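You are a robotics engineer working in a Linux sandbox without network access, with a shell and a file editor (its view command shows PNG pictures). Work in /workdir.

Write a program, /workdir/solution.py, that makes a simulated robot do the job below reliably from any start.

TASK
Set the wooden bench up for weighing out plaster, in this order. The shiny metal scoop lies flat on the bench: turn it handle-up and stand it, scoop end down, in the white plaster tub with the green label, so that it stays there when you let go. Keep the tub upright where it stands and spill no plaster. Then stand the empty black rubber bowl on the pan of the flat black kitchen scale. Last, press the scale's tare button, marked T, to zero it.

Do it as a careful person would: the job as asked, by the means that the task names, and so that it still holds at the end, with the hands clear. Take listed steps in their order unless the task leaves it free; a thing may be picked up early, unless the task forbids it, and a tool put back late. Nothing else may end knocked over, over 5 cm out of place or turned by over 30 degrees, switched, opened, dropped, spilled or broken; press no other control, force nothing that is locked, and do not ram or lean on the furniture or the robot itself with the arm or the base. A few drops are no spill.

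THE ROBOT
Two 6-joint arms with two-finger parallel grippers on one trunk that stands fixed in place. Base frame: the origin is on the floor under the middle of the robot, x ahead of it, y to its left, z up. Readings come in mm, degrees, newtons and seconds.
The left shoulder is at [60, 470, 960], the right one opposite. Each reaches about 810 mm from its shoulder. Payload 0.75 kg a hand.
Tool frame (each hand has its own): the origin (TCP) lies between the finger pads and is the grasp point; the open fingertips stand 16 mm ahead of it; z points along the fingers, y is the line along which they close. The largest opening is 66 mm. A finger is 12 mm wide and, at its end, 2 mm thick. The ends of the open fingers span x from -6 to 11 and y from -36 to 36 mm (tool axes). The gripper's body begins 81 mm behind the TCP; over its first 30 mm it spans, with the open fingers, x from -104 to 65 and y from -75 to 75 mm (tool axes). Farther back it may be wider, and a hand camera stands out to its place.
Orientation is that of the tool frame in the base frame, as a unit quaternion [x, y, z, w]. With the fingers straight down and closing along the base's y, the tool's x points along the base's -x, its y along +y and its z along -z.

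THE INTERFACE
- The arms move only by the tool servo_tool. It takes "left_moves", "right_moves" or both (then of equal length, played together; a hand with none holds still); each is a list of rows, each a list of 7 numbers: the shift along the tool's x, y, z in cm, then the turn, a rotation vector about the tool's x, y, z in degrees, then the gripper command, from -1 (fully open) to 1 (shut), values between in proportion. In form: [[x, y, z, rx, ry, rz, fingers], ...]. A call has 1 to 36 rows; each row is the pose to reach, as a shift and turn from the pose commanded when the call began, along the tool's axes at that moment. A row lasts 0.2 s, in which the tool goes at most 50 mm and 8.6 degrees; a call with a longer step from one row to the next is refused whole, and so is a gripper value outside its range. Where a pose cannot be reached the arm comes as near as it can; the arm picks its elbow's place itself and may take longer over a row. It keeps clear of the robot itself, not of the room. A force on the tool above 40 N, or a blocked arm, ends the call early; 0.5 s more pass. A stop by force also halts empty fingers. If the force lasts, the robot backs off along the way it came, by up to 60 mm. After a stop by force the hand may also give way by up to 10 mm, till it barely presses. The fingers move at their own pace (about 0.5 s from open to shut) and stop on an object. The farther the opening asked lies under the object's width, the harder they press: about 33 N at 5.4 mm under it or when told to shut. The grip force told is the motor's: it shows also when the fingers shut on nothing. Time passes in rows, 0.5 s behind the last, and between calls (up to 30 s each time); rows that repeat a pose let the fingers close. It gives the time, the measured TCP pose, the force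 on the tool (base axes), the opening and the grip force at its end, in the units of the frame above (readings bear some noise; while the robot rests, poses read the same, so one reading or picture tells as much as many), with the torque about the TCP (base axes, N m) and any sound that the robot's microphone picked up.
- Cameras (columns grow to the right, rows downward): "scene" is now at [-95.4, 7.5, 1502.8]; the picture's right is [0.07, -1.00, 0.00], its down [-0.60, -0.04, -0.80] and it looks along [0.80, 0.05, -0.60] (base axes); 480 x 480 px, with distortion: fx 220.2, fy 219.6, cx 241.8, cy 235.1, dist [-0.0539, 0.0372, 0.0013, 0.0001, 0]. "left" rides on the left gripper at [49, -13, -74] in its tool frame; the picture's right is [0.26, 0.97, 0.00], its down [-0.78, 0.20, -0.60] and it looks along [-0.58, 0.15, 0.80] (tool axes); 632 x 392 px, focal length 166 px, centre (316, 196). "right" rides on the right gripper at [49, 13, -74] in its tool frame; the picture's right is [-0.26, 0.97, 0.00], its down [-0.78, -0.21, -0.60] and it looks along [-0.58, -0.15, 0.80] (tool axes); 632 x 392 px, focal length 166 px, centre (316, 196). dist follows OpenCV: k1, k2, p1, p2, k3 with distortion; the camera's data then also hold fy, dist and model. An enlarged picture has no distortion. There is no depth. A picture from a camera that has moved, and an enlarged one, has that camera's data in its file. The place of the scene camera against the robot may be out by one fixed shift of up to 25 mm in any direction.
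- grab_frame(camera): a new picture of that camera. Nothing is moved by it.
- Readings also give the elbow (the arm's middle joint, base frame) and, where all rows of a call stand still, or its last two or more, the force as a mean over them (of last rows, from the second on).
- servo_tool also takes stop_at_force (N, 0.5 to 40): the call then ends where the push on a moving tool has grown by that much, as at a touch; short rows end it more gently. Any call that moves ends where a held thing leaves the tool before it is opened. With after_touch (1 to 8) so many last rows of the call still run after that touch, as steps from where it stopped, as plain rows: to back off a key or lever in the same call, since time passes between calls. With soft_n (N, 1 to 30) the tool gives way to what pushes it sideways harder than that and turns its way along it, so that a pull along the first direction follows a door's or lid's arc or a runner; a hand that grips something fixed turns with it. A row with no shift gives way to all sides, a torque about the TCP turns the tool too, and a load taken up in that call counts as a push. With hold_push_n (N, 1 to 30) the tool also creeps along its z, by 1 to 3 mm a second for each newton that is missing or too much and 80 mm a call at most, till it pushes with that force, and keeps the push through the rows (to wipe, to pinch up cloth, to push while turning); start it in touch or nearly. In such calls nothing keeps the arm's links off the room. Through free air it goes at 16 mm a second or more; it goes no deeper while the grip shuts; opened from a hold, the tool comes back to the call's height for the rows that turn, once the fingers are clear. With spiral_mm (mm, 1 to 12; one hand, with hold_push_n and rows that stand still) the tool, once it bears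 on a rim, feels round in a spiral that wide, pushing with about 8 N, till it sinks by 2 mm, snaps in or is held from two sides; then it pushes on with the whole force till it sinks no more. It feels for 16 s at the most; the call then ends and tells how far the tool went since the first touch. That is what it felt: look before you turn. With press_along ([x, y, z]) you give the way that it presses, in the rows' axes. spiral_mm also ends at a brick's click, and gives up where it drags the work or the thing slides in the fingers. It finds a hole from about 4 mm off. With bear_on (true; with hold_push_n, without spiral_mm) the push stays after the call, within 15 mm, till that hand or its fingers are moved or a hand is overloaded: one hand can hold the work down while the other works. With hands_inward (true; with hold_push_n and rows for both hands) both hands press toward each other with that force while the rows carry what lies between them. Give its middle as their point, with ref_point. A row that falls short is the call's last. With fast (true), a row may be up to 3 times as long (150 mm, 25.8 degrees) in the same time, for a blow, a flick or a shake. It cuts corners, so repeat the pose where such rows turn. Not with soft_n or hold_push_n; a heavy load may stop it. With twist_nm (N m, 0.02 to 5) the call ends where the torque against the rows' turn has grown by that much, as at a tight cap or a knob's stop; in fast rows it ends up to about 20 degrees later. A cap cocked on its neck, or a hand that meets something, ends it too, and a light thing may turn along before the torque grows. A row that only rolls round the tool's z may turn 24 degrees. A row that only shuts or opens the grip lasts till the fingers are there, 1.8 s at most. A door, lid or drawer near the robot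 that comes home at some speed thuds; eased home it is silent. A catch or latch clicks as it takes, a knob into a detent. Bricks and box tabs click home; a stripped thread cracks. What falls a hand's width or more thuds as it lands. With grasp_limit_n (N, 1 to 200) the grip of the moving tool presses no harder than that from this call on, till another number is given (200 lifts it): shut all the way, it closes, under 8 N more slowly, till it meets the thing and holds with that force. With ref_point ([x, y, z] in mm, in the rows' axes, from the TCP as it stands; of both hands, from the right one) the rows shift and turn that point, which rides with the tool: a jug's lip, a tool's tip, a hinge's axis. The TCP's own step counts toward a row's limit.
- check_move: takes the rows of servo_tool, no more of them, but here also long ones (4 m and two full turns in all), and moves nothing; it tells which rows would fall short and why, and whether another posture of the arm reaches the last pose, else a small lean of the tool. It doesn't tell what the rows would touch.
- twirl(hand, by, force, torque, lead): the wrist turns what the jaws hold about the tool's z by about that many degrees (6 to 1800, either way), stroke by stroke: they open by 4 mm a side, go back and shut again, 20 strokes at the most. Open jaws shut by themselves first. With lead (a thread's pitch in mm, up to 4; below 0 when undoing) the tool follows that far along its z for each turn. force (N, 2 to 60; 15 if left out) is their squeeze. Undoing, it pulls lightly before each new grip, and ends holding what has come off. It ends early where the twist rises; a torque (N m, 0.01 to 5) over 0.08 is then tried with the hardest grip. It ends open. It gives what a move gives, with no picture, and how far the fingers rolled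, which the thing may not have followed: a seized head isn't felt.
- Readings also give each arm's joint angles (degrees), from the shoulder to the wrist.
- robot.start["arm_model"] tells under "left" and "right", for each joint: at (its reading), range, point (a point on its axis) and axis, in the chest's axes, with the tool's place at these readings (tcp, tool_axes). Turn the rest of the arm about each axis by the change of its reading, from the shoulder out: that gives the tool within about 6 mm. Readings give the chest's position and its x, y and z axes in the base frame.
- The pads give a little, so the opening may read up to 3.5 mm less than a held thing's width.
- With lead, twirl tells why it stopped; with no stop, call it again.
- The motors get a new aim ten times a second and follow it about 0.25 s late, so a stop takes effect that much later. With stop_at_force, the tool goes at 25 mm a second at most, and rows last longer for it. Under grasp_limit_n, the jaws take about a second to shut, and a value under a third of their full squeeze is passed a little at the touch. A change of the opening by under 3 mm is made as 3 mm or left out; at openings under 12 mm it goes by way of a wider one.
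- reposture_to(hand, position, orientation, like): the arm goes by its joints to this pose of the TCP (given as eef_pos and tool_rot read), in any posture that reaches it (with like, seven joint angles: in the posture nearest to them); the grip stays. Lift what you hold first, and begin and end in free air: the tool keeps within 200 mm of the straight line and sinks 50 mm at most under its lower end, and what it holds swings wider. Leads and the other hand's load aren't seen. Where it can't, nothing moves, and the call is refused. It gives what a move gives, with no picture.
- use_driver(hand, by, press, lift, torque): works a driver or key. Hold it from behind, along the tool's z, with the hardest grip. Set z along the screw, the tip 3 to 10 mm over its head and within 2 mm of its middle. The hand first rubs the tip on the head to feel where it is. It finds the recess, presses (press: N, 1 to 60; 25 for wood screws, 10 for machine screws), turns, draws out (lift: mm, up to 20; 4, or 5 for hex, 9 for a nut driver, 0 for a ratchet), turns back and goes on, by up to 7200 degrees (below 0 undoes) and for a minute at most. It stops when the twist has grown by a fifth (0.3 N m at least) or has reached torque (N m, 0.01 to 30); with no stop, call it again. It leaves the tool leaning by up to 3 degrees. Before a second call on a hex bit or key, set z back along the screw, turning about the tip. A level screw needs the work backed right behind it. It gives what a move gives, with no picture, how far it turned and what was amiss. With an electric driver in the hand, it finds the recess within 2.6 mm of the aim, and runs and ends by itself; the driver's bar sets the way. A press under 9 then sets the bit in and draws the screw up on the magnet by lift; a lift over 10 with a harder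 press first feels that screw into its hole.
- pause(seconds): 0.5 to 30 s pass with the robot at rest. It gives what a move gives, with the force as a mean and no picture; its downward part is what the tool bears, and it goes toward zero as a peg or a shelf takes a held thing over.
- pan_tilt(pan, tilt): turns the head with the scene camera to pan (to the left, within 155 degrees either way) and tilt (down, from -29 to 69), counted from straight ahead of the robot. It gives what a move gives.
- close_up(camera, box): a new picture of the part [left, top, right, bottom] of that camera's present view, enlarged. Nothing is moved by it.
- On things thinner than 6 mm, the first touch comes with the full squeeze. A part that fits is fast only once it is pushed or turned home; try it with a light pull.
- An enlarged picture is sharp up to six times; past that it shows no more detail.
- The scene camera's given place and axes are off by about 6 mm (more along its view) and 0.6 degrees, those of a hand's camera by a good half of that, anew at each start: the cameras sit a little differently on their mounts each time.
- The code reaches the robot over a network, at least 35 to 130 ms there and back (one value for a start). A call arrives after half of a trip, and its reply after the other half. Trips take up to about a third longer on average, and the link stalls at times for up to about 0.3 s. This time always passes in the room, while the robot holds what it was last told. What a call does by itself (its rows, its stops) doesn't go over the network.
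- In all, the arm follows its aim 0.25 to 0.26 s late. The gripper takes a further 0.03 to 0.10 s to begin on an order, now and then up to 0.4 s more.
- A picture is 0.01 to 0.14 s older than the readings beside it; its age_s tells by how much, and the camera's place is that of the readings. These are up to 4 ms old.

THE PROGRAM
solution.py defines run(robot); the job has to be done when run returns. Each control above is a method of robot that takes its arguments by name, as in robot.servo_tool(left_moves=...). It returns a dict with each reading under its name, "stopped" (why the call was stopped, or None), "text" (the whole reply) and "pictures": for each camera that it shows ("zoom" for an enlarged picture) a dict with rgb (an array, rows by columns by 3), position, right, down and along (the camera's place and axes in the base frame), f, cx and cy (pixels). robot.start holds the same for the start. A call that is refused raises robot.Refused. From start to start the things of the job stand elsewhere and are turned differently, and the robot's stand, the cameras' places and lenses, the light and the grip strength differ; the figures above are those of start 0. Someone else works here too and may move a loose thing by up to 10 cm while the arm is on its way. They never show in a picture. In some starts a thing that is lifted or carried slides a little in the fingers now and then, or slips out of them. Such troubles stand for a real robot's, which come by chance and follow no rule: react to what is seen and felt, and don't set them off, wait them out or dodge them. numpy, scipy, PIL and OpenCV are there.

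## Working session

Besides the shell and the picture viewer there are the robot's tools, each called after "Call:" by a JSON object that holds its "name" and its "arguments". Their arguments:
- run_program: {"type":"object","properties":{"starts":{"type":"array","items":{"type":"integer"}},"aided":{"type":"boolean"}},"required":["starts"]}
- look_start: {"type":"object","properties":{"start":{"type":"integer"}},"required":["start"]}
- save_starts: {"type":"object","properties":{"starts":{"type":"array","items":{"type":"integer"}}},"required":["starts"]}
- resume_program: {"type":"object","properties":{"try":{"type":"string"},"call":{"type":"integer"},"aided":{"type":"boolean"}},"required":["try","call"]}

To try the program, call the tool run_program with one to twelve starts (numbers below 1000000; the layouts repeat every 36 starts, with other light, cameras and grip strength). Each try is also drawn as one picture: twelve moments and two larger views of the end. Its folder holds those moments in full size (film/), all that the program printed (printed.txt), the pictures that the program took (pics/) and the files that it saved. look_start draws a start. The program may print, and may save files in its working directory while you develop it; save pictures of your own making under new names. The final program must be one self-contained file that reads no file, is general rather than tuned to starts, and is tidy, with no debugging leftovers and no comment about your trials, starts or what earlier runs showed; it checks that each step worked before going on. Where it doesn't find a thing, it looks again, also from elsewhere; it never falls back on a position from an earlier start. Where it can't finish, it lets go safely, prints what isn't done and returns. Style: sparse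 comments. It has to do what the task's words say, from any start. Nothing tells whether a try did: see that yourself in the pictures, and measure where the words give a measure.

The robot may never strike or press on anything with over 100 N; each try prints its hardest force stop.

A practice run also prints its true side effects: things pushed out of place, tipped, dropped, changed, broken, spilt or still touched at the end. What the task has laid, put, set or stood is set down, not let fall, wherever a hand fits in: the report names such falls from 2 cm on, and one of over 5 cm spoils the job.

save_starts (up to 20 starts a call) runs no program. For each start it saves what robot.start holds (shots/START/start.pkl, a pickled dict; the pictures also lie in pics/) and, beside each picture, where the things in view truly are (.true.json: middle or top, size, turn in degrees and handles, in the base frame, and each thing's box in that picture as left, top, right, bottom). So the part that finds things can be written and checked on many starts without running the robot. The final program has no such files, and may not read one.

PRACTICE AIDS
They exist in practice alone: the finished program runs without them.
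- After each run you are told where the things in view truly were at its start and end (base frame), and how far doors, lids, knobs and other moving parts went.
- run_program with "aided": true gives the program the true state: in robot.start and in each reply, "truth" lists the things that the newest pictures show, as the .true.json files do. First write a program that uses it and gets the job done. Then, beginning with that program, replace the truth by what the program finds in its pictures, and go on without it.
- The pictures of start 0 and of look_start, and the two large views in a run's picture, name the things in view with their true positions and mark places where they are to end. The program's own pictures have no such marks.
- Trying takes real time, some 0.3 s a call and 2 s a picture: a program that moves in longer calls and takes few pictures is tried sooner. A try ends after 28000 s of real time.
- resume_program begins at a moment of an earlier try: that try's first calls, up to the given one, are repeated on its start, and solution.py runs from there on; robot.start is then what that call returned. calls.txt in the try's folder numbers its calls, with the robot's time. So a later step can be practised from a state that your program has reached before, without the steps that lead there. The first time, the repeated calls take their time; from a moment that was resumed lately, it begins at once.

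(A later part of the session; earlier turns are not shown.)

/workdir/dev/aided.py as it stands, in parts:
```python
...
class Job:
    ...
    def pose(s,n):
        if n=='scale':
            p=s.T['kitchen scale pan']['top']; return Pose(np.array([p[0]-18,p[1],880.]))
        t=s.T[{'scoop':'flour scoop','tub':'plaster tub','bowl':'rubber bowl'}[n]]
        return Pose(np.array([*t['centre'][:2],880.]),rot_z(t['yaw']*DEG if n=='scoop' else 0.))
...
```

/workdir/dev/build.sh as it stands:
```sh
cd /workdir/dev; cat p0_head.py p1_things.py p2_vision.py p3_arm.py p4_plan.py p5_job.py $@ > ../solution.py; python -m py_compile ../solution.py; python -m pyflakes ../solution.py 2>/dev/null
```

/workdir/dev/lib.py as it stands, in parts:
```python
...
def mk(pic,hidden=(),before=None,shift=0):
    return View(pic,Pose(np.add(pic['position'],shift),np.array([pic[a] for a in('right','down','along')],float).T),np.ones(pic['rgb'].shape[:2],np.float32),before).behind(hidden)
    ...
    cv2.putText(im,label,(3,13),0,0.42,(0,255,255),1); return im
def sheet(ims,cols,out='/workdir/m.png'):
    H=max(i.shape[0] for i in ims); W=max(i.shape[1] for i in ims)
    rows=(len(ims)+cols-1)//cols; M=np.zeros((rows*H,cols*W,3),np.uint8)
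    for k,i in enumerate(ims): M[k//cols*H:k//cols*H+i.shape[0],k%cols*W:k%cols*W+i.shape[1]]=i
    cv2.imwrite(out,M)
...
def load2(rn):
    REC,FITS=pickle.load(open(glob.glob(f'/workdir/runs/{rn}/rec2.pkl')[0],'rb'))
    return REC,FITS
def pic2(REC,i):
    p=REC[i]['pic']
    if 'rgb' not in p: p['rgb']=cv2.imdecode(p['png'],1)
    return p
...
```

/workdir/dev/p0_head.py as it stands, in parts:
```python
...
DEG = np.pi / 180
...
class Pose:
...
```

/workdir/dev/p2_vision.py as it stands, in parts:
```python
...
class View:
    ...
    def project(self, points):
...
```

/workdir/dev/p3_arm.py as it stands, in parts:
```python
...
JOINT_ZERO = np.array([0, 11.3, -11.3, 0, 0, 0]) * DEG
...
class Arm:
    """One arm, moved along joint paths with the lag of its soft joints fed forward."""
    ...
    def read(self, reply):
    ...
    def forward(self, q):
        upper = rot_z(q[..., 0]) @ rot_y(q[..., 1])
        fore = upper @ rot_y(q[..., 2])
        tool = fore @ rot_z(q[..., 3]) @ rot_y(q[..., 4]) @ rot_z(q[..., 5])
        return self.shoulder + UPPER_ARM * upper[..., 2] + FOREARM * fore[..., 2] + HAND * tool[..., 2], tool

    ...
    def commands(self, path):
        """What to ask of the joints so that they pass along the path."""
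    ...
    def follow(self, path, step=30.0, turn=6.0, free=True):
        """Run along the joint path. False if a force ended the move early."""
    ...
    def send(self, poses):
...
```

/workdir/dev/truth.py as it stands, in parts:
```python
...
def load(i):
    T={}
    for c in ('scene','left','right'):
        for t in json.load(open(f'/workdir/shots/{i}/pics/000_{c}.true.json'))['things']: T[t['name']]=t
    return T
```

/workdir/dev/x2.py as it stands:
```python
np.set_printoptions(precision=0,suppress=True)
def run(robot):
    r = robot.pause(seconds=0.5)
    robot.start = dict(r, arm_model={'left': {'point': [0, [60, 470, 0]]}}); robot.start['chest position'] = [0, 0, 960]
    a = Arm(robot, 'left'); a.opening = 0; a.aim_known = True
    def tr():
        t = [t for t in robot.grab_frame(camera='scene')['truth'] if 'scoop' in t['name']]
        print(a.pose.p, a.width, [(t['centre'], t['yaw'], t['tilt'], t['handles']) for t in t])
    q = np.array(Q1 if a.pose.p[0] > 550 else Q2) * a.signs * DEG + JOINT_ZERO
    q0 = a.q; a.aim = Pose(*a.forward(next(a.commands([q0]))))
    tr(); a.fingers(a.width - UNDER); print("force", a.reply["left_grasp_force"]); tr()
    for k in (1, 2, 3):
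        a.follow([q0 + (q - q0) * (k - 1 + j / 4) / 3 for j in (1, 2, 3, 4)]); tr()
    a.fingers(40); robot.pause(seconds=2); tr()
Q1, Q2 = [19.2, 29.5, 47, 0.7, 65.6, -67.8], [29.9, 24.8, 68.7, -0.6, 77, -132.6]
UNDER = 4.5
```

Call:
{"name": "resume_program", "arguments": {"try": "016_start31", "call": 61, "aided": true}}

```text
start 31: the program ran to its end; ended at 116 s after 13 calls; force stops 0; side effects: none; picture: runs/022_start31/film.png
truly, at the start (base frame, mm): flour scoop middle [654.0, 398.0, 901.0], turned -78.0 degrees; plaster tub middle [731.0, 159.0, 930.0], turned 0.0 degrees; rubber bowl middle [652.0, -46.0, 910.0], turned -9.0 degrees; kitchen scale pan top [628.0, -230.0, 898.0], turned -90.0 degrees
truly, at the end (base frame, mm): flour scoop middle [533.0, 244.0, 901.0], turned -173.0 degrees; plaster tub middle [731.0, 159.0, 930.0], turned 0.0 degrees; rubber bowl middle [652.0, -46.0, 910.0], turned -9.0 degrees; kitchen scale pan top [628.0, -230.0, 898.0], turned -90.0 degrees; cordless driver chuck middle [878.0, 274.0, 1076.0], turned to -0.0 degrees (shut 0.0, open 360.0); kitchen scale middle [610.0, -230.0, 889.0], turned -90.0 degrees; cordless driver trigger middle [950.0, 279.0, 1028.0], slid to -0.0 (shut 0.0, open 8.0); cordless driver middle [975.0, 281.0, 1016.0], turned -86.0 degrees; cordless driver direction switch middle [995.0, 282.0, 1113.0], turned to 0.0 degrees (shut 0.0, open 90.0); battery pack middle [960.0, 280.0, 905.0], turned -86.0 degrees; hinged door middle [934.0, 530.0, 897.0], turned -88.0 degrees
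truly, parts that move: cordless driver chuck turns from 0 (shut) to 360 (open) degrees: -0 at the start, -0 to -0 on the way, -0 at the end; cordless driver trigger slides from 0 (shut) to 8 (open) mm: -0 at the start, -0 to -0 on the way, -0 at the end; cordless driver direction switch turns from 0 (shut) to 90 (open) degrees: 0 at the start, 0 to 0 on the way, 0 at the end
[589. 354. 958.] 16.5 [([601.0, 389.0, 949.0], -115.0, 1, [[575.0, 329.0, 954.0]])]
force 33.2
[589. 354. 959.] 16.5 [([601.0, 389.0, 950.0], -115.0, 1, [[575.0, 329.0, 954.0]])]
[611. 324. 998.] 16.5 [([620.0, 359.0, 987.0], -108.0, 14, [[601.0, 297.0, 998.0]])]
[ 627.  294. 1047.] 16.5 [([635.0, 329.0, 1032.0], -102.0, 29, [[621.0, 268.0, 1053.0]])]
[ 637.  266. 1102.] 11.8 [([533.0, 244.0, 901.0], -173.0, 22, [[468.0, 233.0, 904.0]])]
[ 636.  266. 1102.] 39.8 [([533.0, 244.0, 901.0], -173.0, 21, [[468.0, 234.0, 905.0]])]
```

```bash
cd /workdir/runs; ls -lad --time-style=full-iso 01[1-6]* 02* | awk '{print $7, $9}' | cut -c1-8,19-; for r in 016_*; do echo $r; tail -n 2 $r/printed.txt | cut -c1-200; done; grep -l "lost its hold" */printed.txt
```

```text
16:07:14 011_start0
16:11:51 011_start14
16:11:50 011_start21
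16:07:17 011_start25
16:14:28 012_start11
16:14:58 012_start15
16:14:45 012_start19
16:14:27 012_start28
16:14:58 012_start31
16:14:29 012_start6
16:31:31 013_start19
16:27:11 013_start6
16:53:25 014_start11
17:06:00 014_start28
17:16:13 015_start11
17:26:39 016_start15
17:49:43 016_start31
17:27:01 016_start32
17:26:08 016_start5
18:28:36 020_start31
18:30:41 021_start31
18:31:55 022_start31
016_start15
Done.
calls 137 pics 45 clock 225.3 cpu 25
016_start31
Not done: stand the scoop in the tub; stand the bowl on the scale; tare the scale.
calls 392 pics 182 clock 915.9 cpu 143
016_start32
Done.
calls 152 pics 48 clock 236.5 cpu 26
016_start5
Done.
calls 142 pics 46 clock 212.3 cpu 26
011_start14/printed.txt
014_start28/printed.txt
016_start31/printed.txt
```

View /workdir/runs/022_start31/film.png

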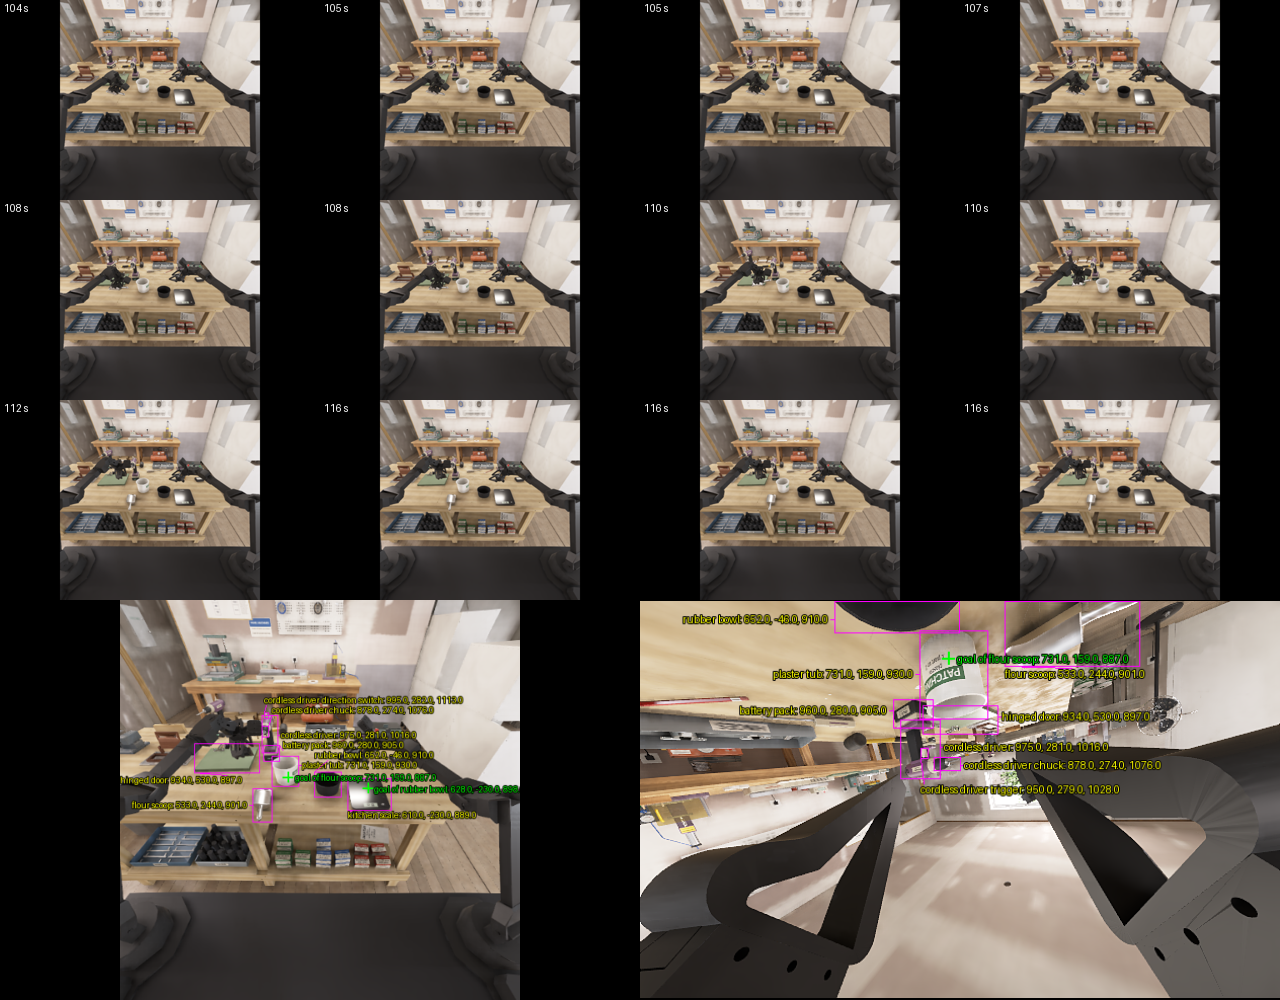

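```bash
cd /workdir/dev && sed -i 's/^UNDER = .*/UNDER = 3.6/' x2.py && cat p0_head.py p1_things.py p2_vision.py p3_arm.py x2.py > ../solution.py; cat ../runs/011_start14/printed.txt ../runs/014_start28/printed.txt | cut -c1-200; grep -h "fingers<take:scoop" ../runs/01[1-6]*/log.txt | awk '{for(i=1;i<=NF;i++) if($i=="w") printf "%s ", $(i+1)}'
```

```text
x -6.0 pitch 5 0 w 14.8 14.8 F 20.9 sag 12 13 tilt 20 in tool [-9.7  1.8 -8.3] [-7.  -2.1 -5. ]
x -22.0 pitch 5 20 w 15.6 15.6 F 21.0 sag -1 -1 tilt 22 in tool [-25.    1.4   2.7] [-22.1  -0.8   6.3]
   NOTE 92  ['stopped in row 5 (left hand): the held thing left the tool; the commanded pose is now the measured one']
calls 92 pics 23 clock 151.8 cpu 18
Traceback (most recent call last):
  File "solution.py", line 1186, in run
    try: JOB.run()
         ~~~~~~~^^
  File "solution.py", line 1207, in _exp
    arm.line(arm.pose.shifted([-20, 0, 50])); bench.from_hand(arm); t = TRUTH['flour scoop']
    ~~~~~~~~^^^^^^^^^^^^^^^^^^^^^^^^^^^^^^^^
  File "solution.py", line 510, in line
    return self.follow(path[1:])
           ~~~~~~~~~~~^^^^^^^^^^
  File "solution.py", line 1193, in follow
    r = _follow(self, path, *a, **k)
  File "solution.py", line 467, in follow
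    if not self.send(poses[i:i + 28]):
           ~~~~~~~~~^^^^^^^^^^^^^^^^^
  File "solution.py", line 483, in send
    self.read(reply)
    ~~~~~~~~~^^^^^^^
  File "solution.py", line 413, in read
    raise Failed(f"the {side} hand has lost its hold")
<run_path>.Failed: the left hand has lost its hold
   NOTE 27 take:scoop<take_scoop<stand_scoop ['stopped in row 5 (left hand): the held thing left the tool; the commanded pose is now the measured one']
Trouble: the left hand has lost its hold.
Trouble: the right hand does not see the scale.
   NOTE 148 reach<put_down<let_go ['stopped in row 3 (right hand): the force on the tool passed its limit at 40 N (the readings are from after the stop); the commanded pose is now the measured one']
   NOTE 149 reach<put_down<let_go ['stopped in row 3 (right hand): the force on the tool passed its limit at 40 N (the readings are from after the stop); the commanded pose is now the measured one']
Trouble: the right hand has met something.
   NOTE 151 feel<put_down<let_go ['stopped in row 6 (right hand): the force on the tool passed its limit at 40 N (the readings are from after the stop); the commanded pose is now the measured one']
   NOTE 152 feel<put_down<let_go ['stopped in row 8 (right hand): the force on the tool passed its limit at 40 N (the readings are from after the stop); the commanded pose is now the measured one']
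   NOTE 154 withdraw<put_down<let_go ['stopped in row 3 (right hand): the force on the tool passed its limit at 40 N (the readings are from after the stop); the commanded pose is now the measured one'
   NOTE 155 travel<park<steps_done ['stopped in row 3 (right hand): the force on the tool passed its limit at 40 N (the readings are from after the stop); the commanded pose is now the measured one']
Trouble: the right hand does not see the scale.
   NOTE 188 feel<put_down<let_go ['stopped in row 8 (right hand): the force on the tool passed its limit at 40 N (the readings are from after the stop); the commanded pose is now the measured one']
   NOTE 189 feel<put_down<let_go ['stopped in row 7 (right hand): the force on the tool passed its limit at 40 N (the readings are from after the stop); the commanded pose is now the measured one']
Trouble: the right hand does not see the scale.
Trouble: the right hand does not see the scale.
Trouble: the right hand does not see the scale.
Done.
calls 377 pics 103 clock 795.5 cpu 82
14.8 15.6 16.3 15.5 13.6 13.9 17.4 15.8 14.2 15.8 0.0 17.7 16.5 15.7 15.8 16.4 20.4 14.3 15.5 16.5 15.2 13.6 16.8 16.0 16.0 
```

Call:
{"name": "resume_program", "arguments": {"try": "016_start31", "call": 95, "aided": true}}

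```text
start 31: the program ran to its end; ended at 182 s after 13 calls; force stops 0; side effects: scoop on the floor; picture: runs/023_start31/film.png
truly, at the start (base frame, mm): flour scoop middle [654.0, 398.0, 901.0], turned -78.0 degrees; plaster tub middle [731.0, 159.0, 930.0], turned 0.0 degrees; rubber bowl middle [652.0, -46.0, 910.0], turned -9.0 degrees; kitchen scale pan top [628.0, -230.0, 898.0], turned -90.0 degrees
truly, at the end (base frame, mm): flour scoop middle [130.0, 575.0, 21.0], turned -109.0 degrees; plaster tub middle [731.0, 159.0, 930.0], turned 0.0 degrees; rubber bowl middle [652.0, -46.0, 910.0], turned -9.0 degrees; kitchen scale pan top [628.0, -230.0, 898.0], turned -90.0 degrees; kitchen scale tare button middle [524.0, -285.0, 899.0], slid to -0.0 (shut 0.0, open 2.0); kitchen scale middle [610.0, -230.0, 889.0], turned -90.0 degrees; cordless driver chuck middle [878.0, 274.0, 1076.0], turned to -0.0 degrees (shut 0.0, open 360.0); cordless driver trigger middle [950.0, 279.0, 1028.0], slid to -0.0 (shut 0.0, open 8.0)
truly, parts that move: kitchen scale tare button slides from 0 (shut) to 2 (open) mm: -0 at the start, -0 to -0 on the way, -0 at the end; cordless driver chuck turns from 0 (shut) to 360 (open) degrees: -0 at the start, -0 to -0 on the way, -0 at the end; cordless driver trigger slides from 0 (shut) to 8 (open) mm: -0 at the start, -0 to -0 on the way, -0 at the end
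[485. 224. 947.] 15.2 [([527.0, 227.0, 944.0], -171.0, 170, [[462.0, 218.0, 940.0]])]
force 20.0
[485. 224. 948.] 15.5 [([528.0, 227.0, 945.0], -170.0, 170, [[463.0, 218.0, 941.0]])]
[490. 221. 961.] 15.5 [([533.0, 226.0, 960.0], -167.0, 171, [[469.0, 214.0, 954.0]])]
[499. 221. 979.] 11.5 [([248.0, 479.0, 130.0], -78.0, 64, [[255.0, 434.0, 177.0]])]
[ 506.  216. 1002.] 11.5 [([130.0, 575.0, 21.0], -109.0, 1, [[110.0, 513.0, 25.0]])]
[ 506.  216. 1003.] 39.5 [([130.0, 575.0, 21.0], -109.0, 0, [[110.0, 513.0, 25.0]])]
```

Call:
{"name": "resume_program", "arguments": {"try": "016_start31", "call": 61, "aided": true}}

```text
start 31: the program ran to its end; ended at 116 s after 13 calls; force stops 0; side effects: scoop on the floor; picture: runs/024_start31/film.png
truly, at the start (base frame, mm): flour scoop middle [654.0, 398.0, 901.0], turned -78.0 degrees; plaster tub middle [731.0, 159.0, 930.0], turned 0.0 degrees; rubber bowl middle [652.0, -46.0, 910.0], turned -9.0 degrees; kitchen scale pan top [628.0, -230.0, 898.0], turned -90.0 degrees
truly, at the end (base frame, mm): flour scoop middle [139.0, 429.0, 21.0], turned 157.0 degrees; plaster tub middle [731.0, 159.0, 930.0], turned 0.0 degrees; rubber bowl middle [652.0, -46.0, 910.0], turned -9.0 degrees; kitchen scale pan top [628.0, -230.0, 898.0], turned -90.0 degrees; cordless driver chuck middle [878.0, 274.0, 1076.0], turned to -0.0 degrees (shut 0.0, open 360.0); kitchen scale middle [610.0, -230.0, 889.0], turned -90.0 degrees; cordless driver trigger middle [950.0, 279.0, 1028.0], slid to -0.0 (shut 0.0, open 8.0); cordless driver middle [975.0, 281.0, 1016.0], turned -86.0 degrees; cordless driver direction switch middle [995.0, 282.0, 1113.0], turned to 0.0 degrees (shut 0.0, open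 90.0); battery pack middle [960.0, 280.0, 905.0], turned -86.0 degrees; hinged door middle [934.0, 530.0, 897.0], turned -88.0 degrees
truly, parts that move: cordless driver chuck turns from 0 (shut) to 360 (open) degrees: -0 at the start, -0 to -0 on the way, -0 at the end; cordless driver trigger slides from 0 (shut) to 8 (open) mm: -0 at the start, -0 to -0 on the way, -0 at the end; cordless driver direction switch turns from 0 (shut) to 90 (open) degrees: 0 at the start, 0 to 0 on the way, 0 at the end
[589. 354. 958.] 16.5 [([601.0, 389.0, 949.0], -115.0, 1, [[575.0, 329.0, 954.0]])]
force 20.5
[589. 353. 961.] 16.8 [([601.0, 388.0, 947.0], -114.0, 11, [[576.0, 330.0, 963.0]])]
[610. 324. 997.] 16.8 [([620.0, 358.0, 981.0], -109.0, 20, [[601.0, 300.0, 1004.0]])]
[ 627.  295. 1046.] 16.8 [([635.0, 328.0, 1027.0], -106.0, 34, [[619.0, 272.0, 1058.0]])]
[ 637.  265. 1105.] 12.5 [([145.0, 445.0, 30.0], 168.0, 26, [[81.0, 459.0, 29.0]])]
[ 637.  265. 1105.] 40.5 [([139.0, 429.0, 21.0], 157.0, 21, [[78.0, 453.0, 25.0]])]
```

```bash
cd /workdir/dev && cat > x3.py <<'EOF'
np.set_printoptions(precision=0,suppress=True)
def run(robot):
    r = robot.pause(seconds=0.5)
    robot.start = dict(r, arm_model={'left': {'point': [0, [60, 470, 0]]}}); robot.start['chest position'] = [0, 0, 960]
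    a = Arm(robot, 'left'); a.opening = 0; a.aim_known = True
    def tr(r, show=True):
        t = [t for t in r['truth'] if 'scoop' in t['name']]
        print(r.get('clock'), a.pose.p, a.width, a.reply['left_grasp_force'], [(t['centre'], t['yaw'], t['tilt'], t['handles']) for t in t], r['stopped'], 'thud' in r['text'])
    first = a.pose.p[0] > 550
    q = np.array(Q1 if first else Q2) * a.signs * DEG + JOINT_ZERO
    q0 = a.q; a.aim = Pose(*a.forward(next(a.commands([q0]))))
    f0 = 0.62 if first else 0.3
    a.follow([q0 + (q - q0) * f0 * j / 8 for j in range(1, 9)]); tr(robot.grab_frame(camera='scene'))
    w = a.width
    for f in np.arange(f0, 1.1, 0.04)[1:]:
        c = next(a.commands([q0 + (q - q0) * f])); a.send([Pose(*a.forward(c))])
        tr(robot.grab_frame(camera='left' if abs(a.width - w) > 0.3 else 'scene'))
        if abs(a.width - w) > 0.3:
            for _ in range(5): tr(robot.grab_frame(camera='scene'))
            if a.width < 1: break
            w = a.width
Q1, Q2 = [19.2, 29.5, 47, 0.7, 65.6, -67.8], [29.9, 24.8, 68.7, -0.6, 77, -132.6]
EOF
cat p0_head.py p1_things.py p2_vision.py p3_arm.py x3.py > ../solution.py
```

```text
(no output)
```

Call:
{"name": "resume_program", "arguments": {"try": "016_start31", "call": 95, "aided": true}}

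```text
start 31: the program ran to its end; ended at 181 s after 27 calls; force stops 0; side effects: scoop on the floor; picture: runs/025_start31/film.png
truly, at the start (base frame, mm): flour scoop middle [654.0, 398.0, 901.0], turned -78.0 degrees; plaster tub middle [731.0, 159.0, 930.0], turned 0.0 degrees; rubber bowl middle [652.0, -46.0, 910.0], turned -9.0 degrees; kitchen scale pan top [628.0, -230.0, 898.0], turned -90.0 degrees
truly, at the end (base frame, mm): flour scoop middle [241.0, 575.0, 27.0], turned 133.0 degrees; plaster tub middle [731.0, 159.0, 930.0], turned 0.0 degrees; rubber bowl middle [652.0, -46.0, 910.0], turned -9.0 degrees; kitchen scale pan top [628.0, -230.0, 898.0], turned -90.0 degrees; kitchen scale tare button middle [524.0, -285.0, 899.0], slid to -0.0 (shut 0.0, open 2.0); kitchen scale middle [610.0, -230.0, 889.0], turned -90.0 degrees; cordless driver chuck middle [878.0, 274.0, 1076.0], turned to -0.0 degrees (shut 0.0, open 360.0)
truly, parts that move: kitchen scale tare button slides from 0 (shut) to 2 (open) mm: -0 at the start, -0 to -0 on the way, -0 at the end; cordless driver chuck turns from 0 (shut) to 360 (open) degrees: -0 at the start, -0 to -0 on the way, -0 at the end
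None [490. 222. 959.] 15.2 33.2 [([533.0, 227.0, 958.0], -168.0, 171, [[469.0, 215.0, 952.0]])] None False
None [491. 222. 962.] 15.2 32.8 [([533.0, 227.0, 961.0], -168.0, 171, [[469.0, 215.0, 955.0]])] None False
None [492. 221. 964.] 15.2 33.1 [([535.0, 227.0, 963.0], -167.0, 171, [[471.0, 214.0, 956.0]])] None False
None [493. 220. 965.] 15.2 33.1 [([535.0, 227.0, 964.0], -167.0, 171, [[471.0, 214.0, 957.0]])] None False
None [493. 221. 966.] 15.2 33.1 [([535.0, 227.0, 966.0], -166.0, 171, [[471.0, 214.0, 959.0]])] None False
None [493. 222. 966.] 15.2 33.5 [([535.0, 228.0, 966.0], -166.0, 171, [[472.0, 214.0, 959.0]])] None False
None [496. 219. 972.] 2.8 0.0 [([506.0, 229.0, 898.0], -171.0, 161, [[445.0, 221.0, 875.0]])] None False
None [496. 219. 972.] 2.8 0.0 [([499.0, 234.0, 895.0], -167.0, 159, [[440.0, 222.0, 868.0]])] None False
None [496. 219. 972.] 2.8 0.0 [([495.0, 235.0, 893.0], -165.0, 156, [[438.0, 221.0, 863.0]])] None False
None [496. 219. 972.] 2.8 0.0 [([490.0, 235.0, 890.0], -163.0, 153, [[435.0, 220.0, 857.0]])] None False
None [496. 219. 972.] 2.8 0.0 [([463.0, 236.0, 868.0], -159.0, 143, [[416.0, 219.0, 826.0]])] None False
None [496. 219. 972.] 2.8 0.0 [([438.0, 235.0, 815.0], -153.0, 125, [[405.0, 217.0, 761.0]])] None False
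None [496. 219. 972.] 0.0 25.9 [([256.0, 590.0, 34.0], 132.0, 69, [[215.0, 640.0, 34.0]])] None False
None [496. 219. 972.] 0.0 25.9 [([269.0, 604.0, 37.0], 131.0, 83, [[230.0, 656.0, 30.0]])] None False
None [496. 219. 972.] 0.0 25.9 [([272.0, 606.0, 35.0], 133.0, 79, [[231.0, 656.0, 32.0]])] None False
None [496. 219. 972.] 0.0 25.9 [([264.0, 593.0, 21.0], 131.0, 1, [[220.0, 641.0, 25.0]])] None False
None [496. 219. 972.] 0.0 25.9 [([244.0, 577.0, 29.0], 131.0, 63, [[198.0, 623.0, 28.0]])] None False
None [496. 219. 972.] 0.0 25.9 [([239.0, 573.0, 30.0], 132.0, 69, [[192.0, 619.0, 28.0]])] None False
```

Call:
{"name": "resume_program", "arguments": {"try": "016_start31", "call": 61, "aided": true}}

```text
start 31: the program ran to its end; ended at 112 s after 21 calls; force stops 0; side effects: none; picture: runs/026_start31/film.png
truly, at the start (base frame, mm): flour scoop middle [654.0, 398.0, 901.0], turned -78.0 degrees; plaster tub middle [731.0, 159.0, 930.0], turned 0.0 degrees; rubber bowl middle [652.0, -46.0, 910.0], turned -9.0 degrees; kitchen scale pan top [628.0, -230.0, 898.0], turned -90.0 degrees
truly, at the end (base frame, mm): flour scoop middle [568.0, 234.0, 901.0], turned -130.0 degrees; plaster tub middle [731.0, 159.0, 930.0], turned 0.0 degrees; rubber bowl middle [652.0, -46.0, 910.0], turned -9.0 degrees; kitchen scale pan top [628.0, -230.0, 898.0], turned -90.0 degrees; cordless driver chuck middle [878.0, 274.0, 1076.0], turned to -0.0 degrees (shut 0.0, open 360.0); kitchen scale middle [610.0, -230.0, 889.0], turned -90.0 degrees; cordless driver trigger middle [950.0, 279.0, 1028.0], slid to -0.0 (shut 0.0, open 8.0); cordless driver middle [975.0, 281.0, 1016.0], turned -86.0 degrees; battery pack middle [960.0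, 280.0, 905.0], turned -86.0 degrees; cordless driver direction switch middle [995.0, 282.0, 1113.0], turned to 0.0 degrees (shut 0.0, open 90.0); hinged door middle [934.0, 530.0, 897.0], turned -88.0 degrees; fourth hinge screw middle [1007.0, 422.0, 907.0], slid to 0.0 (shut 0.0, open 10.0)
truly, parts that move: cordless driver chuck turns from 0 (shut) to 360 (open) degrees: -0 at the start, -0 to -0 on the way, -0 at the end; cordless driver trigger slides from 0 (shut) to 8 (open) mm: -0 at the start, -0 to -0 on the way, -0 at the end; cordless driver direction switch turns from 0 (shut) to 90 (open) degrees: 0 at the start, 0 to 0 on the way, 0 at the end; fourth hinge screw slides from 0 (shut) to 10 (open) mm: 0 at the start, 0 to 0 on the way, 0 at the end
None [ 626.  298. 1035.] 16.5 32.5 [([634.0, 333.0, 1021.0], -103.0, 26, [[619.0, 273.0, 1041.0]])] None False
None [ 626.  296. 1043.] 16.5 32.9 [([633.0, 330.0, 1028.0], -102.0, 28, [[620.0, 270.0, 1049.0]])] None False
None [ 627.  292. 1047.] 16.5 33.6 [([635.0, 326.0, 1032.0], -102.0, 30, [[622.0, 266.0, 1054.0]])] None False
None [ 630.  288. 1057.] 19.8 0.0 [([632.0, 242.0, 962.0], -152.0, 89, [[587.0, 213.0, 999.0]])] None False
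None [ 630.  288. 1057.] 19.8 0.0 [([601.0, 214.0, 921.0], -151.0, 93, [[547.0, 180.0, 908.0]])] None False
None [ 630.  288. 1057.] 19.8 0.0 [([576.0, 224.0, 939.0], -143.0, 33, [[528.0, 185.0, 918.0]])] None False
None [ 630.  288. 1057.] 19.8 0.0 [([552.0, 239.0, 914.0], -131.0, 57, [[508.0, 193.0, 899.0]])] None False
None [ 630.  288. 1057.] 19.8 0.0 [([556.0, 243.0, 915.0], -130.0, 28, [[513.0, 194.0, 918.0]])] None False
None [ 630.  288. 1057.] 19.8 0.0 [([568.0, 236.0, 907.0], -133.0, 28, [[525.0, 187.0, 912.0]])] None False
None [ 630.  286. 1061.] 0.0 25.8 [([567.0, 234.0, 901.0], -130.0, 20, [[527.0, 182.0, 905.0]])] None False
None [ 630.  286. 1061.] 0.0 25.8 [([568.0, 234.0, 901.0], -130.0, 22, [[527.0, 182.0, 905.0]])] None False
None [ 630.  286. 1061.] 0.0 25.8 [([568.0, 233.0, 901.0], -130.0, 24, [[528.0, 181.0, 904.0]])] None False
None [ 630.  286. 1061.] 0.0 25.8 [([568.0, 234.0, 901.0], -130.0, 22, [[527.0, 182.0, 905.0]])] None False
None [ 630.  286. 1061.] 0.0 25.8 [([568.0, 234.0, 901.0], -130.0, 22, [[527.0, 182.0, 905.0]])] None False
None [ 630.  286. 1061.] 0.0 25.8 [([568.0, 233.0, 901.0], -130.0, 23, [[528.0, 182.0, 904.0]])] None False
```

```bash
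cd /workdir/dev && cat t_plan.py; cat truth.py; cat ../tab.py; python ../tab.py 2>/dev/null | head -40
```

```text
exec(open('/workdir/dev/lib.py').read())
from truth import load
class Rb: pass
np.set_printoptions(precision=0,suppress=True)
for i in range(int(sys.argv[1]),36,2):
    r=Rb(); r.start=pickle.load(open(f'../shots/{i}/start.pkl','rb'))
    L=Arm(r,'left'); R=Arm(r,'right'); T=load(i)
    sc,tub,bowl,scale=[tpose(T,n) for n in ('scoop','tub','bowl','scale')]
    pt=(*tub.p[:2],63,981); pb=(*bowl.p[:2],63,940); ps=(*scale.p[:2],120,900); P=[pt,pb,ps]
    t0=time.time()
    c,g=plan_scoop(L,sc,tub,P); o=f'{i} scoop {c:.1f} '
    far=lambda g,sc:f'a{g.pitch/DEG:.0f} b{g.lean/DEG:.0f} s{L.stretch(g.on(sc)):.0f}'
    if c>9:
        c,g=plan_any_grip(L,sc,P); o+=f' ANY {c:.1f} '+far(g,sc)
        L.load=Load(SCOOP_HULL,g.on(sc).inverse()@sc,sc,50)
        sc=plan_laying(L,tub,P)
        c,g=plan_scoop(L,sc,tub,P); o+=f' lay -> {c:.1f} '
    o+=far(g,sc); h=g.on(sc).inverse()@sc
    c,b=plan_standing(L,tub,h,P); o+=f' stand {c:.1f} s{L.stretch(standing_scoop(tub,b,OVER_TUB)@h.inverse()):.0f}'
    w=plan_watch(R,tub); o+=f' watch s{R.stretch(w):.0f}'
    P=[(*tub.p[:2],80,1110)]
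    c,g=plan_bowl(R,bowl,scale(PAN),P); w=g.on(bowl)
    o+=f' | bowl {c:.1f} sw{g.swing/DEG:.0f} l{g.lean/DEG:.0f} s{R.stretch(w):.0f} left {wall_grips(L,bowl,P)[0][0] if c>10 else 0:.0f}'
    print(o,flush=True)
import json,pickle,numpy as np
def load(i):
    T={}
    for c in ('scene','left','right'):
        for t in json.load(open(f'/workdir/shots/{i}/pics/000_{c}.true.json'))['things']: T[t['name']]=t
    return T
import json,pickle,glob,os
for i in range(36):
    if not os.path.exists(f'shots/{i}'): continue
    T={}
    for c in ('scene','left','right'):
        for t in json.load(open(f'shots/{i}/pics/000_{c}.true.json'))['things']: T[t['name']]=t
    s=pickle.load(open(f'shots/{i}/start.pkl','rb'))
    o=f'{i:2d} '
    for n in ('flour scoop','plaster tub','rubber bowl','kitchen scale'):
        t=T.get(n)
        if t is None: o+=' none |';continue
        o+=f"{[int(x) for x in t['centre']]} {[int(x) for x in t['size']]} y{t['yaw']:.0f} |"
    print(o)
    print('     h',T['flour scoop']['handles'],'tare',T.get('kitchen scale tare button',{}).get('centre'),'pan',T['kitchen scale pan']['top'],T['kitchen scale pan']['size'], [k for k in T if k not in ('flour scoop','plaster tub','rubber bowl','kitchen scale','kitchen scale pan','kitchen scale tare button')], s['left_eef_pos'],s['right_eef_pos'],s['head pan, tilt'])
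```

```bash
cd /workdir/dev && export OMP_NUM_THREADS=1 OPENBLAS_NUM_THREADS=1; cat lib.py | head -30; sh build.sh; (python t_plan.py 0 > /tmp/tp0.txt &  python t_plan.py 1 > /tmp/tp1.txt; wait); python - <<'EOF'
from truth import load
L={int(l.split()[0]):l.split('|')[0].split('watch')[0] for f in (0,1) for l in open(f'/tmp/tp{f}.txt')}
for i in range(36):
    T=load(i); s=T['flour scoop']; t=T['plaster tub']
    print([int(x) for x in s['centre'][:2]], int(s['yaw']), 'tub',[int(x) for x in t['centre'][:2]], L[i].strip())
EOF
```

```text
import pickle,sys,time,glob,os
for _f in ('p0_head','p1_things','p2_vision','p3_arm','p4_plan'):
    try: exec(open(f'/workdir/dev/{_f}.py').read())
    except Exception as e: print('skip',_f,e)
np.set_printoptions(precision=1,suppress=True,linewidth=200)
RUNS=['006_start0','007_start1','007_start5','007_start7','008_start2','008_start3','008_start4','008_start11','008_start12','008_start15']
def recs(rn,*tags):
    for r in pickle.load(open(f'/workdir/runs/{rn}/rec.pkl','rb')):
        if not tags or r['tag'] in tags or r['tag']+':'+r['cam'] in tags:
            r['pic']['rgb']=cv2.imdecode(r['pic']['png'],1); r['run']=rn
            yield r
def mk(pic,hidden=(),before=None,shift=0):
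    return View(pic,Pose(np.add(pic['position'],shift),np.array([pic[a] for a in('right','down','along')],float).T),np.ones(pic['rgb'].shape[:2],np.float32),before).behind(hidden)
def tpose(r,n):
    T=r['truth'] if 'truth' in r else r
    if n=='scale': p=T['kitchen scale pan']['top']; return Pose(np.array([p[0]-18,p[1],880.]))
    t=T[{'scoop':'flour scoop','tub':'plaster tub','bowl':'rubber bowl'}[n]]
    if n=='scoop':
        R=rot_z(t['yaw']*DEG); return Pose(np.array(t['handles'][0])-R@[3.5,0,0],R)
    return Pose(np.array([*t['centre'][:2],t['centre'][2]-(50 if n=='tub' else 30)]))
def draw(v,items,label='',crop=None,S=None,img=None):
    im=v.picture['rgb'][...,::-1].copy() if img is None else img; k=2; im=cv2.resize(im,None,fx=k,fy=k,interpolation=cv2.INTER_CUBIC); allp=[]
    for thing,pose,col in items:
        for sh in thing:
            P,N=v.outline(sh,pose,110*sh.weight); P=P[v.tones(pose(P),1)[...,3]>0.5]
            for u in v.project(pose(P)): cv2.circle(im,tuple(((u+.5)*k).astype(int)),2,col,-1); allp.append(u*k)
    if crop and allp:
        a=np.array(allp); c=(a.min(0)+a.max(0))/2; h=max(20,(a.max(0)-a.min(0)).max()/2*crop)
        M=np.array([[1,0,h-c[0]],[0,1,h-c[1]]]); im=cv2.warpAffine(im,M,(int(2*h),int(2*h)))
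    if S: im=cv2.resize(im,(int(S*im.shape[1]/im.shape[0]),S),interpolation=cv2.INTER_AREA)
[579, 360] -84 tub [688, 108] 0 scoop 3.6 a15 b10 s555 stand 1.6 s573
[529, 300] -146 tub [612, 102] 1 scoop 0.0 a20 b0 s464 stand 0.0 s545
[676, 365] 113 tub [692, 133] 2 scoop 2.3 a20 b-10 s557 stand 1.8 s574
[583, 334] 133 tub [530, 61] 3 scoop 0.0 a20 b0 s470 stand 0.0 s510
[553, 371] 150 tub [640, 176] 4 scoop 0.0 a20 b0 s421 stand 0.0 s534
[721, 327] -83 tub [593, 70] 5 scoop inf  ANY 8.2 a-15 b35 s579 lay -> 0.0 a20 b0 s534 stand 0.0 s548
[503, 308] -73 tub [634, 106] 6 scoop 3.5 a15 b15 s518 stand 0.1 s549
[598, 343] 166 tub [530, 177] 7 scoop 1.5 a35 b10 s412 stand 0.0 s491
[608, 368] -130 tub [553, 126] 8 scoop 0.1 a20 b0 s530 stand 0.0 s491
[663, 275] 91 tub [538, 105] 9 scoop 1.7 a20 b-15 s572 stand 0.0 s487
[564, 406] -62 tub [496, 176] 10 scoop 2.4 a15 b15 s549 stand 0.1 s417
[586, 259] 52 tub [675, 65] 11 scoop 7.3 a15 b-20 s554 stand 2.3 s580
[612, 239] -1 tub [641, 90] 12 scoop inf  ANY 3.6 a-35 b-10 s555 lay -> 0.3 a20 b0 s545 stand 0.3 s564
[529, 417] -136 tub [690, 111] 13 scoop 2.9 a15 b0 s441 stand 2.7 s576
[561, 365] -123 tub [515, 93] 14 scoop 0.0 a20 b0 s501 stand 0.0 s483
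[680, 342] 11 tub [690, 181] 15 scoop inf  ANY 7.1 a-35 b-25 s571 lay -> 0.4 a20 b0 s549 stand 0.3 s563
[678, 250] -179 tub [624, 79] 16 scoop 0.3 a20 b5 s564 stand 0.0 s565
[627, 382] -120 tub [571, 145] 17 scoop 2.4 a15 b10 s532 stand 0.2 s484
[609, 322] -98 tub [625, 96] 18 scoop 10.7  ANY 0.6 a-5 b10 s559 lay -> 0.0 a20 b0 s540 stand 0.0 s558
[654, 406] 25 tub [612, 238] 19 scoop inf  ANY 3.5 a-30 b-15 s559 lay -> 0.2 a20 b-5 s536 stand 0.0 s488
[548, 220] 89 tub [710, 185] 20 scoop 1.6 a20 b0 s525 stand 1.6 s578
[531, 319] 81 tub [622, 106] 21 scoop 0.0 a20 b0 s505 stand 0.0 s551
[661, 253] -168 tub [525, 95] 22 scoop 0.7 a20 b10 s545 stand 0.0 s487
[657, 302] 172 tub [532, 143] 23 scoop 0.9 a35 b-5 s482 stand 0.0 s506
[595, 194] -151 tub [579, 8] 24 scoop 0.8 a20 b5 s551 stand 0.3 s564
[577, 357] 140 tub [625, 89] 25 scoop 0.0 a20 b0 s454 stand 0.0 s561
[644, 416] 72 tub [643, 171] 26 scoop 3.2 a20 b-25 s559 stand 0.0 s532
[560, 278] -124 tub [540, 86] 27 scoop 5.4 a15 b25 s457 stand 0.0 s492
[596, 329] 28 tub [684, 104] 28 scoop 10.7  ANY 0.9 a-15 b-5 s556 lay -> 2.8 a15 b0 s548 stand 2.5 s574
[572, 360] 76 tub [595, 106] 29 scoop 0.2 a20 b-5 s538 stand 0.0 s529
[532, 358] -84 tub [526, 81] 30 scoop 0.2 a20 b5 s535 stand 0.0 s496
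[654, 398] -78 tub [731, 159] 31 scoop 10.0  ANY 1.9 a-15 b15 s566 lay -> 5.6 a15 b0 s541 stand 5.4 s584
[717, 367] 81 tub [552, 151] 32 scoop 31.0  ANY 5.6 a-5 b-30 s576 lay -> 0.0 a20 b0 s537 stand 0.0 s479
[668, 281] 130 tub [626, 71] 33 scoop 0.3 a20 b0 s563 stand 0.3 s563
[616, 333] -61 tub [586, 93] 34 scoop 13.6  ANY 1.5 a-15 b10 s563 lay -> 0.2 a20 b5 s533 stand 0.0 s530
[554, 262] 4 tub [555, 137] 35 scoop 13.7  ANY 2.0 a-5 b-15 s557 lay -> 0.2 a20 b-5 s536 stand 0.0 s486
```

```bash
cd /workdir/dev && export OMP_NUM_THREADS=1 OPENBLAS_NUM_THREADS=1; sed -n 30,60p lib.py; python - <<'EOF'
from truth import load
for i in range(0,36):
    T=load(i)
    print(i,[(k[:9],[int(x) for x in T[k]['centre'][:2]],T[k]['yaw']) for k in ('cordless driver','hinged door','kitchen scale') if k in T], end=' ' if i%2==0 else '\n')
EOF
cat > t18.py <<'EOF'
exec(open('/workdir/dev/lib.py').read())
ims=[]
for rn in ('016_start31','016_start5','016_start15','016_start32','014_start11','013_start6'):
    REC,FITS=load2(rn)
    i=[k for k,r in enumerate(REC) if r['tag'].startswith('survey') and r['zoom']][0]
    v=mk(pic2(REC,i)); im=v.picture['rgb'][...,::-1].copy()
    for x,c in ((440,(0,0,255)),(480,(0,255,0)),(790,(255,0,0))):
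        for u in v.project(np.array([(x,y,880.) for y in range(-540,541,60)])): cv2.circle(im,tuple(u.astype(int)),2,c,-1)
    cv2.putText(im,rn,(5,15),0,0.5,(255,255,255),1); ims.append(im); print(im.shape)
h=min(i.shape[0] for i in ims); w=min(i.shape[1] for i in ims)
cv2.imwrite('/workdir/m.png',np.vstack([np.hstack([i[:h,:w] for i in ims[k:k+2]]) for k in (0,2,4)]))
EOF
python t18.py
```

```text
    if S: im=cv2.resize(im,(int(S*im.shape[1]/im.shape[0]),S),interpolation=cv2.INTER_AREA)
    cv2.putText(im,label,(3,13),0,0.42,(0,255,255),1); return im
def sheet(ims,cols,out='/workdir/m.png'):
    H=max(i.shape[0] for i in ims); W=max(i.shape[1] for i in ims)
    rows=(len(ims)+cols-1)//cols; M=np.zeros((rows*H,cols*W,3),np.uint8)
    for k,i in enumerate(ims): M[k//cols*H:k//cols*H+i.shape[0],k%cols*W:k%cols*W+i.shape[1]]=i
    cv2.imwrite(out,M)
def fing(pose,w):
    hp=hand_points(w)[:12]; return [pose(np.vstack([f,f*[1,0,1]+[0,np.sign(f[0,1])*w/2,0]])) for f in (hp[0::2],hp[1::2])]
def tool(r,side): a=r['arms'][side]; return Pose(a[0],a[1]),a[2]
def fingers_hull(opening):
    return [np.array([(x,s*(opening/2+out),z) for z,x0,t in ((19,8,3),(-15,16,20),(-32,23,52),(-55,23,52)) for x in (-x0,x0) for out in (-1,t)],float) for s in (-1,1)]
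def load2(rn):
    REC,FITS=pickle.load(open(glob.glob(f'/workdir/runs/{rn}/rec2.pkl')[0],'rb'))
    return REC,FITS
def pic2(REC,i):
    p=REC[i]['pic']
    if 'rgb' not in p: p['rgb']=cv2.imdecode(p['png'],1)
    return p
def views2(REC,F):
    out=[]
    for d in F['views']:
        b=mk(pic2(REC,d['before'])) if d['before'] is not None else None
        out.append(View(pic2(REC,d['id']),Pose(*d['cam']),cv2.imdecode(d['clear'],0).astype(np.float32),b))
    return out
def shade(v):
    img=v.picture['rgb'][...,::-1].copy(); img[v.clear==0]=img[v.clear==0]*0.8+[45,0,0]; return img
0 [('kitchen s', [560, -280], -90.0)] 1 [('kitchen s', [560, -280], -90.0)]
2 [] 3 [('kitchen s', [560, -280], -90.0)]
4 [('kitchen s', [560, -180], -90.0)] 5 [('kitchen s', [610, -280], -90.0)]
6 [('kitchen s', [560, -280], -90.0)] 7 []
8 [] 9 [('kitchen s', [560, -280], -90.0)]
10 [('kitchen s', [560, -230], -90.0)] 11 [('kitchen s', [610, -280], -90.0)]
12 [('kitchen s', [560, -280], -90.0)] 13 [('kitchen s', [560, -180], -90.0)]
14 [('kitchen s', [560, -280], -90.0)] 15 [('kitchen s', [560, -180], -90.0)]
16 [] 17 [('kitchen s', [560, -230], -90.0)]
18 [('kitchen s', [560, -280], -90.0)] 19 [('kitchen s', [610, -180], -90.0)]
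20 [('kitchen s', [610, -180], -90.0)] 21 [('kitchen s', [616, -280], -90.0)]
22 [('kitchen s', [560, -280], -90.0)] 23 [('kitchen s', [560, -180], -90.0)]
24 [('kitchen s', [560, -380], -90.0)] 25 [('kitchen s', [610, -280], -90.0)]
26 [('kitchen s', [610, -180], -90.0)] 27 [('kitchen s', [560, -230], -90.0)]
28 [] 29 [('kitchen s', [560, -280], -90.0)]
30 [('kitchen s', [560, -280], -90.0)] 31 []
32 [] 33 []
34 [] 35 [('kitchen s', [560, -230], -90.0)]
(480, 480, 3)
(480, 480, 3)
(480, 480, 3)
(480, 480, 3)
(480, 480, 3)
(480, 480, 3)
```

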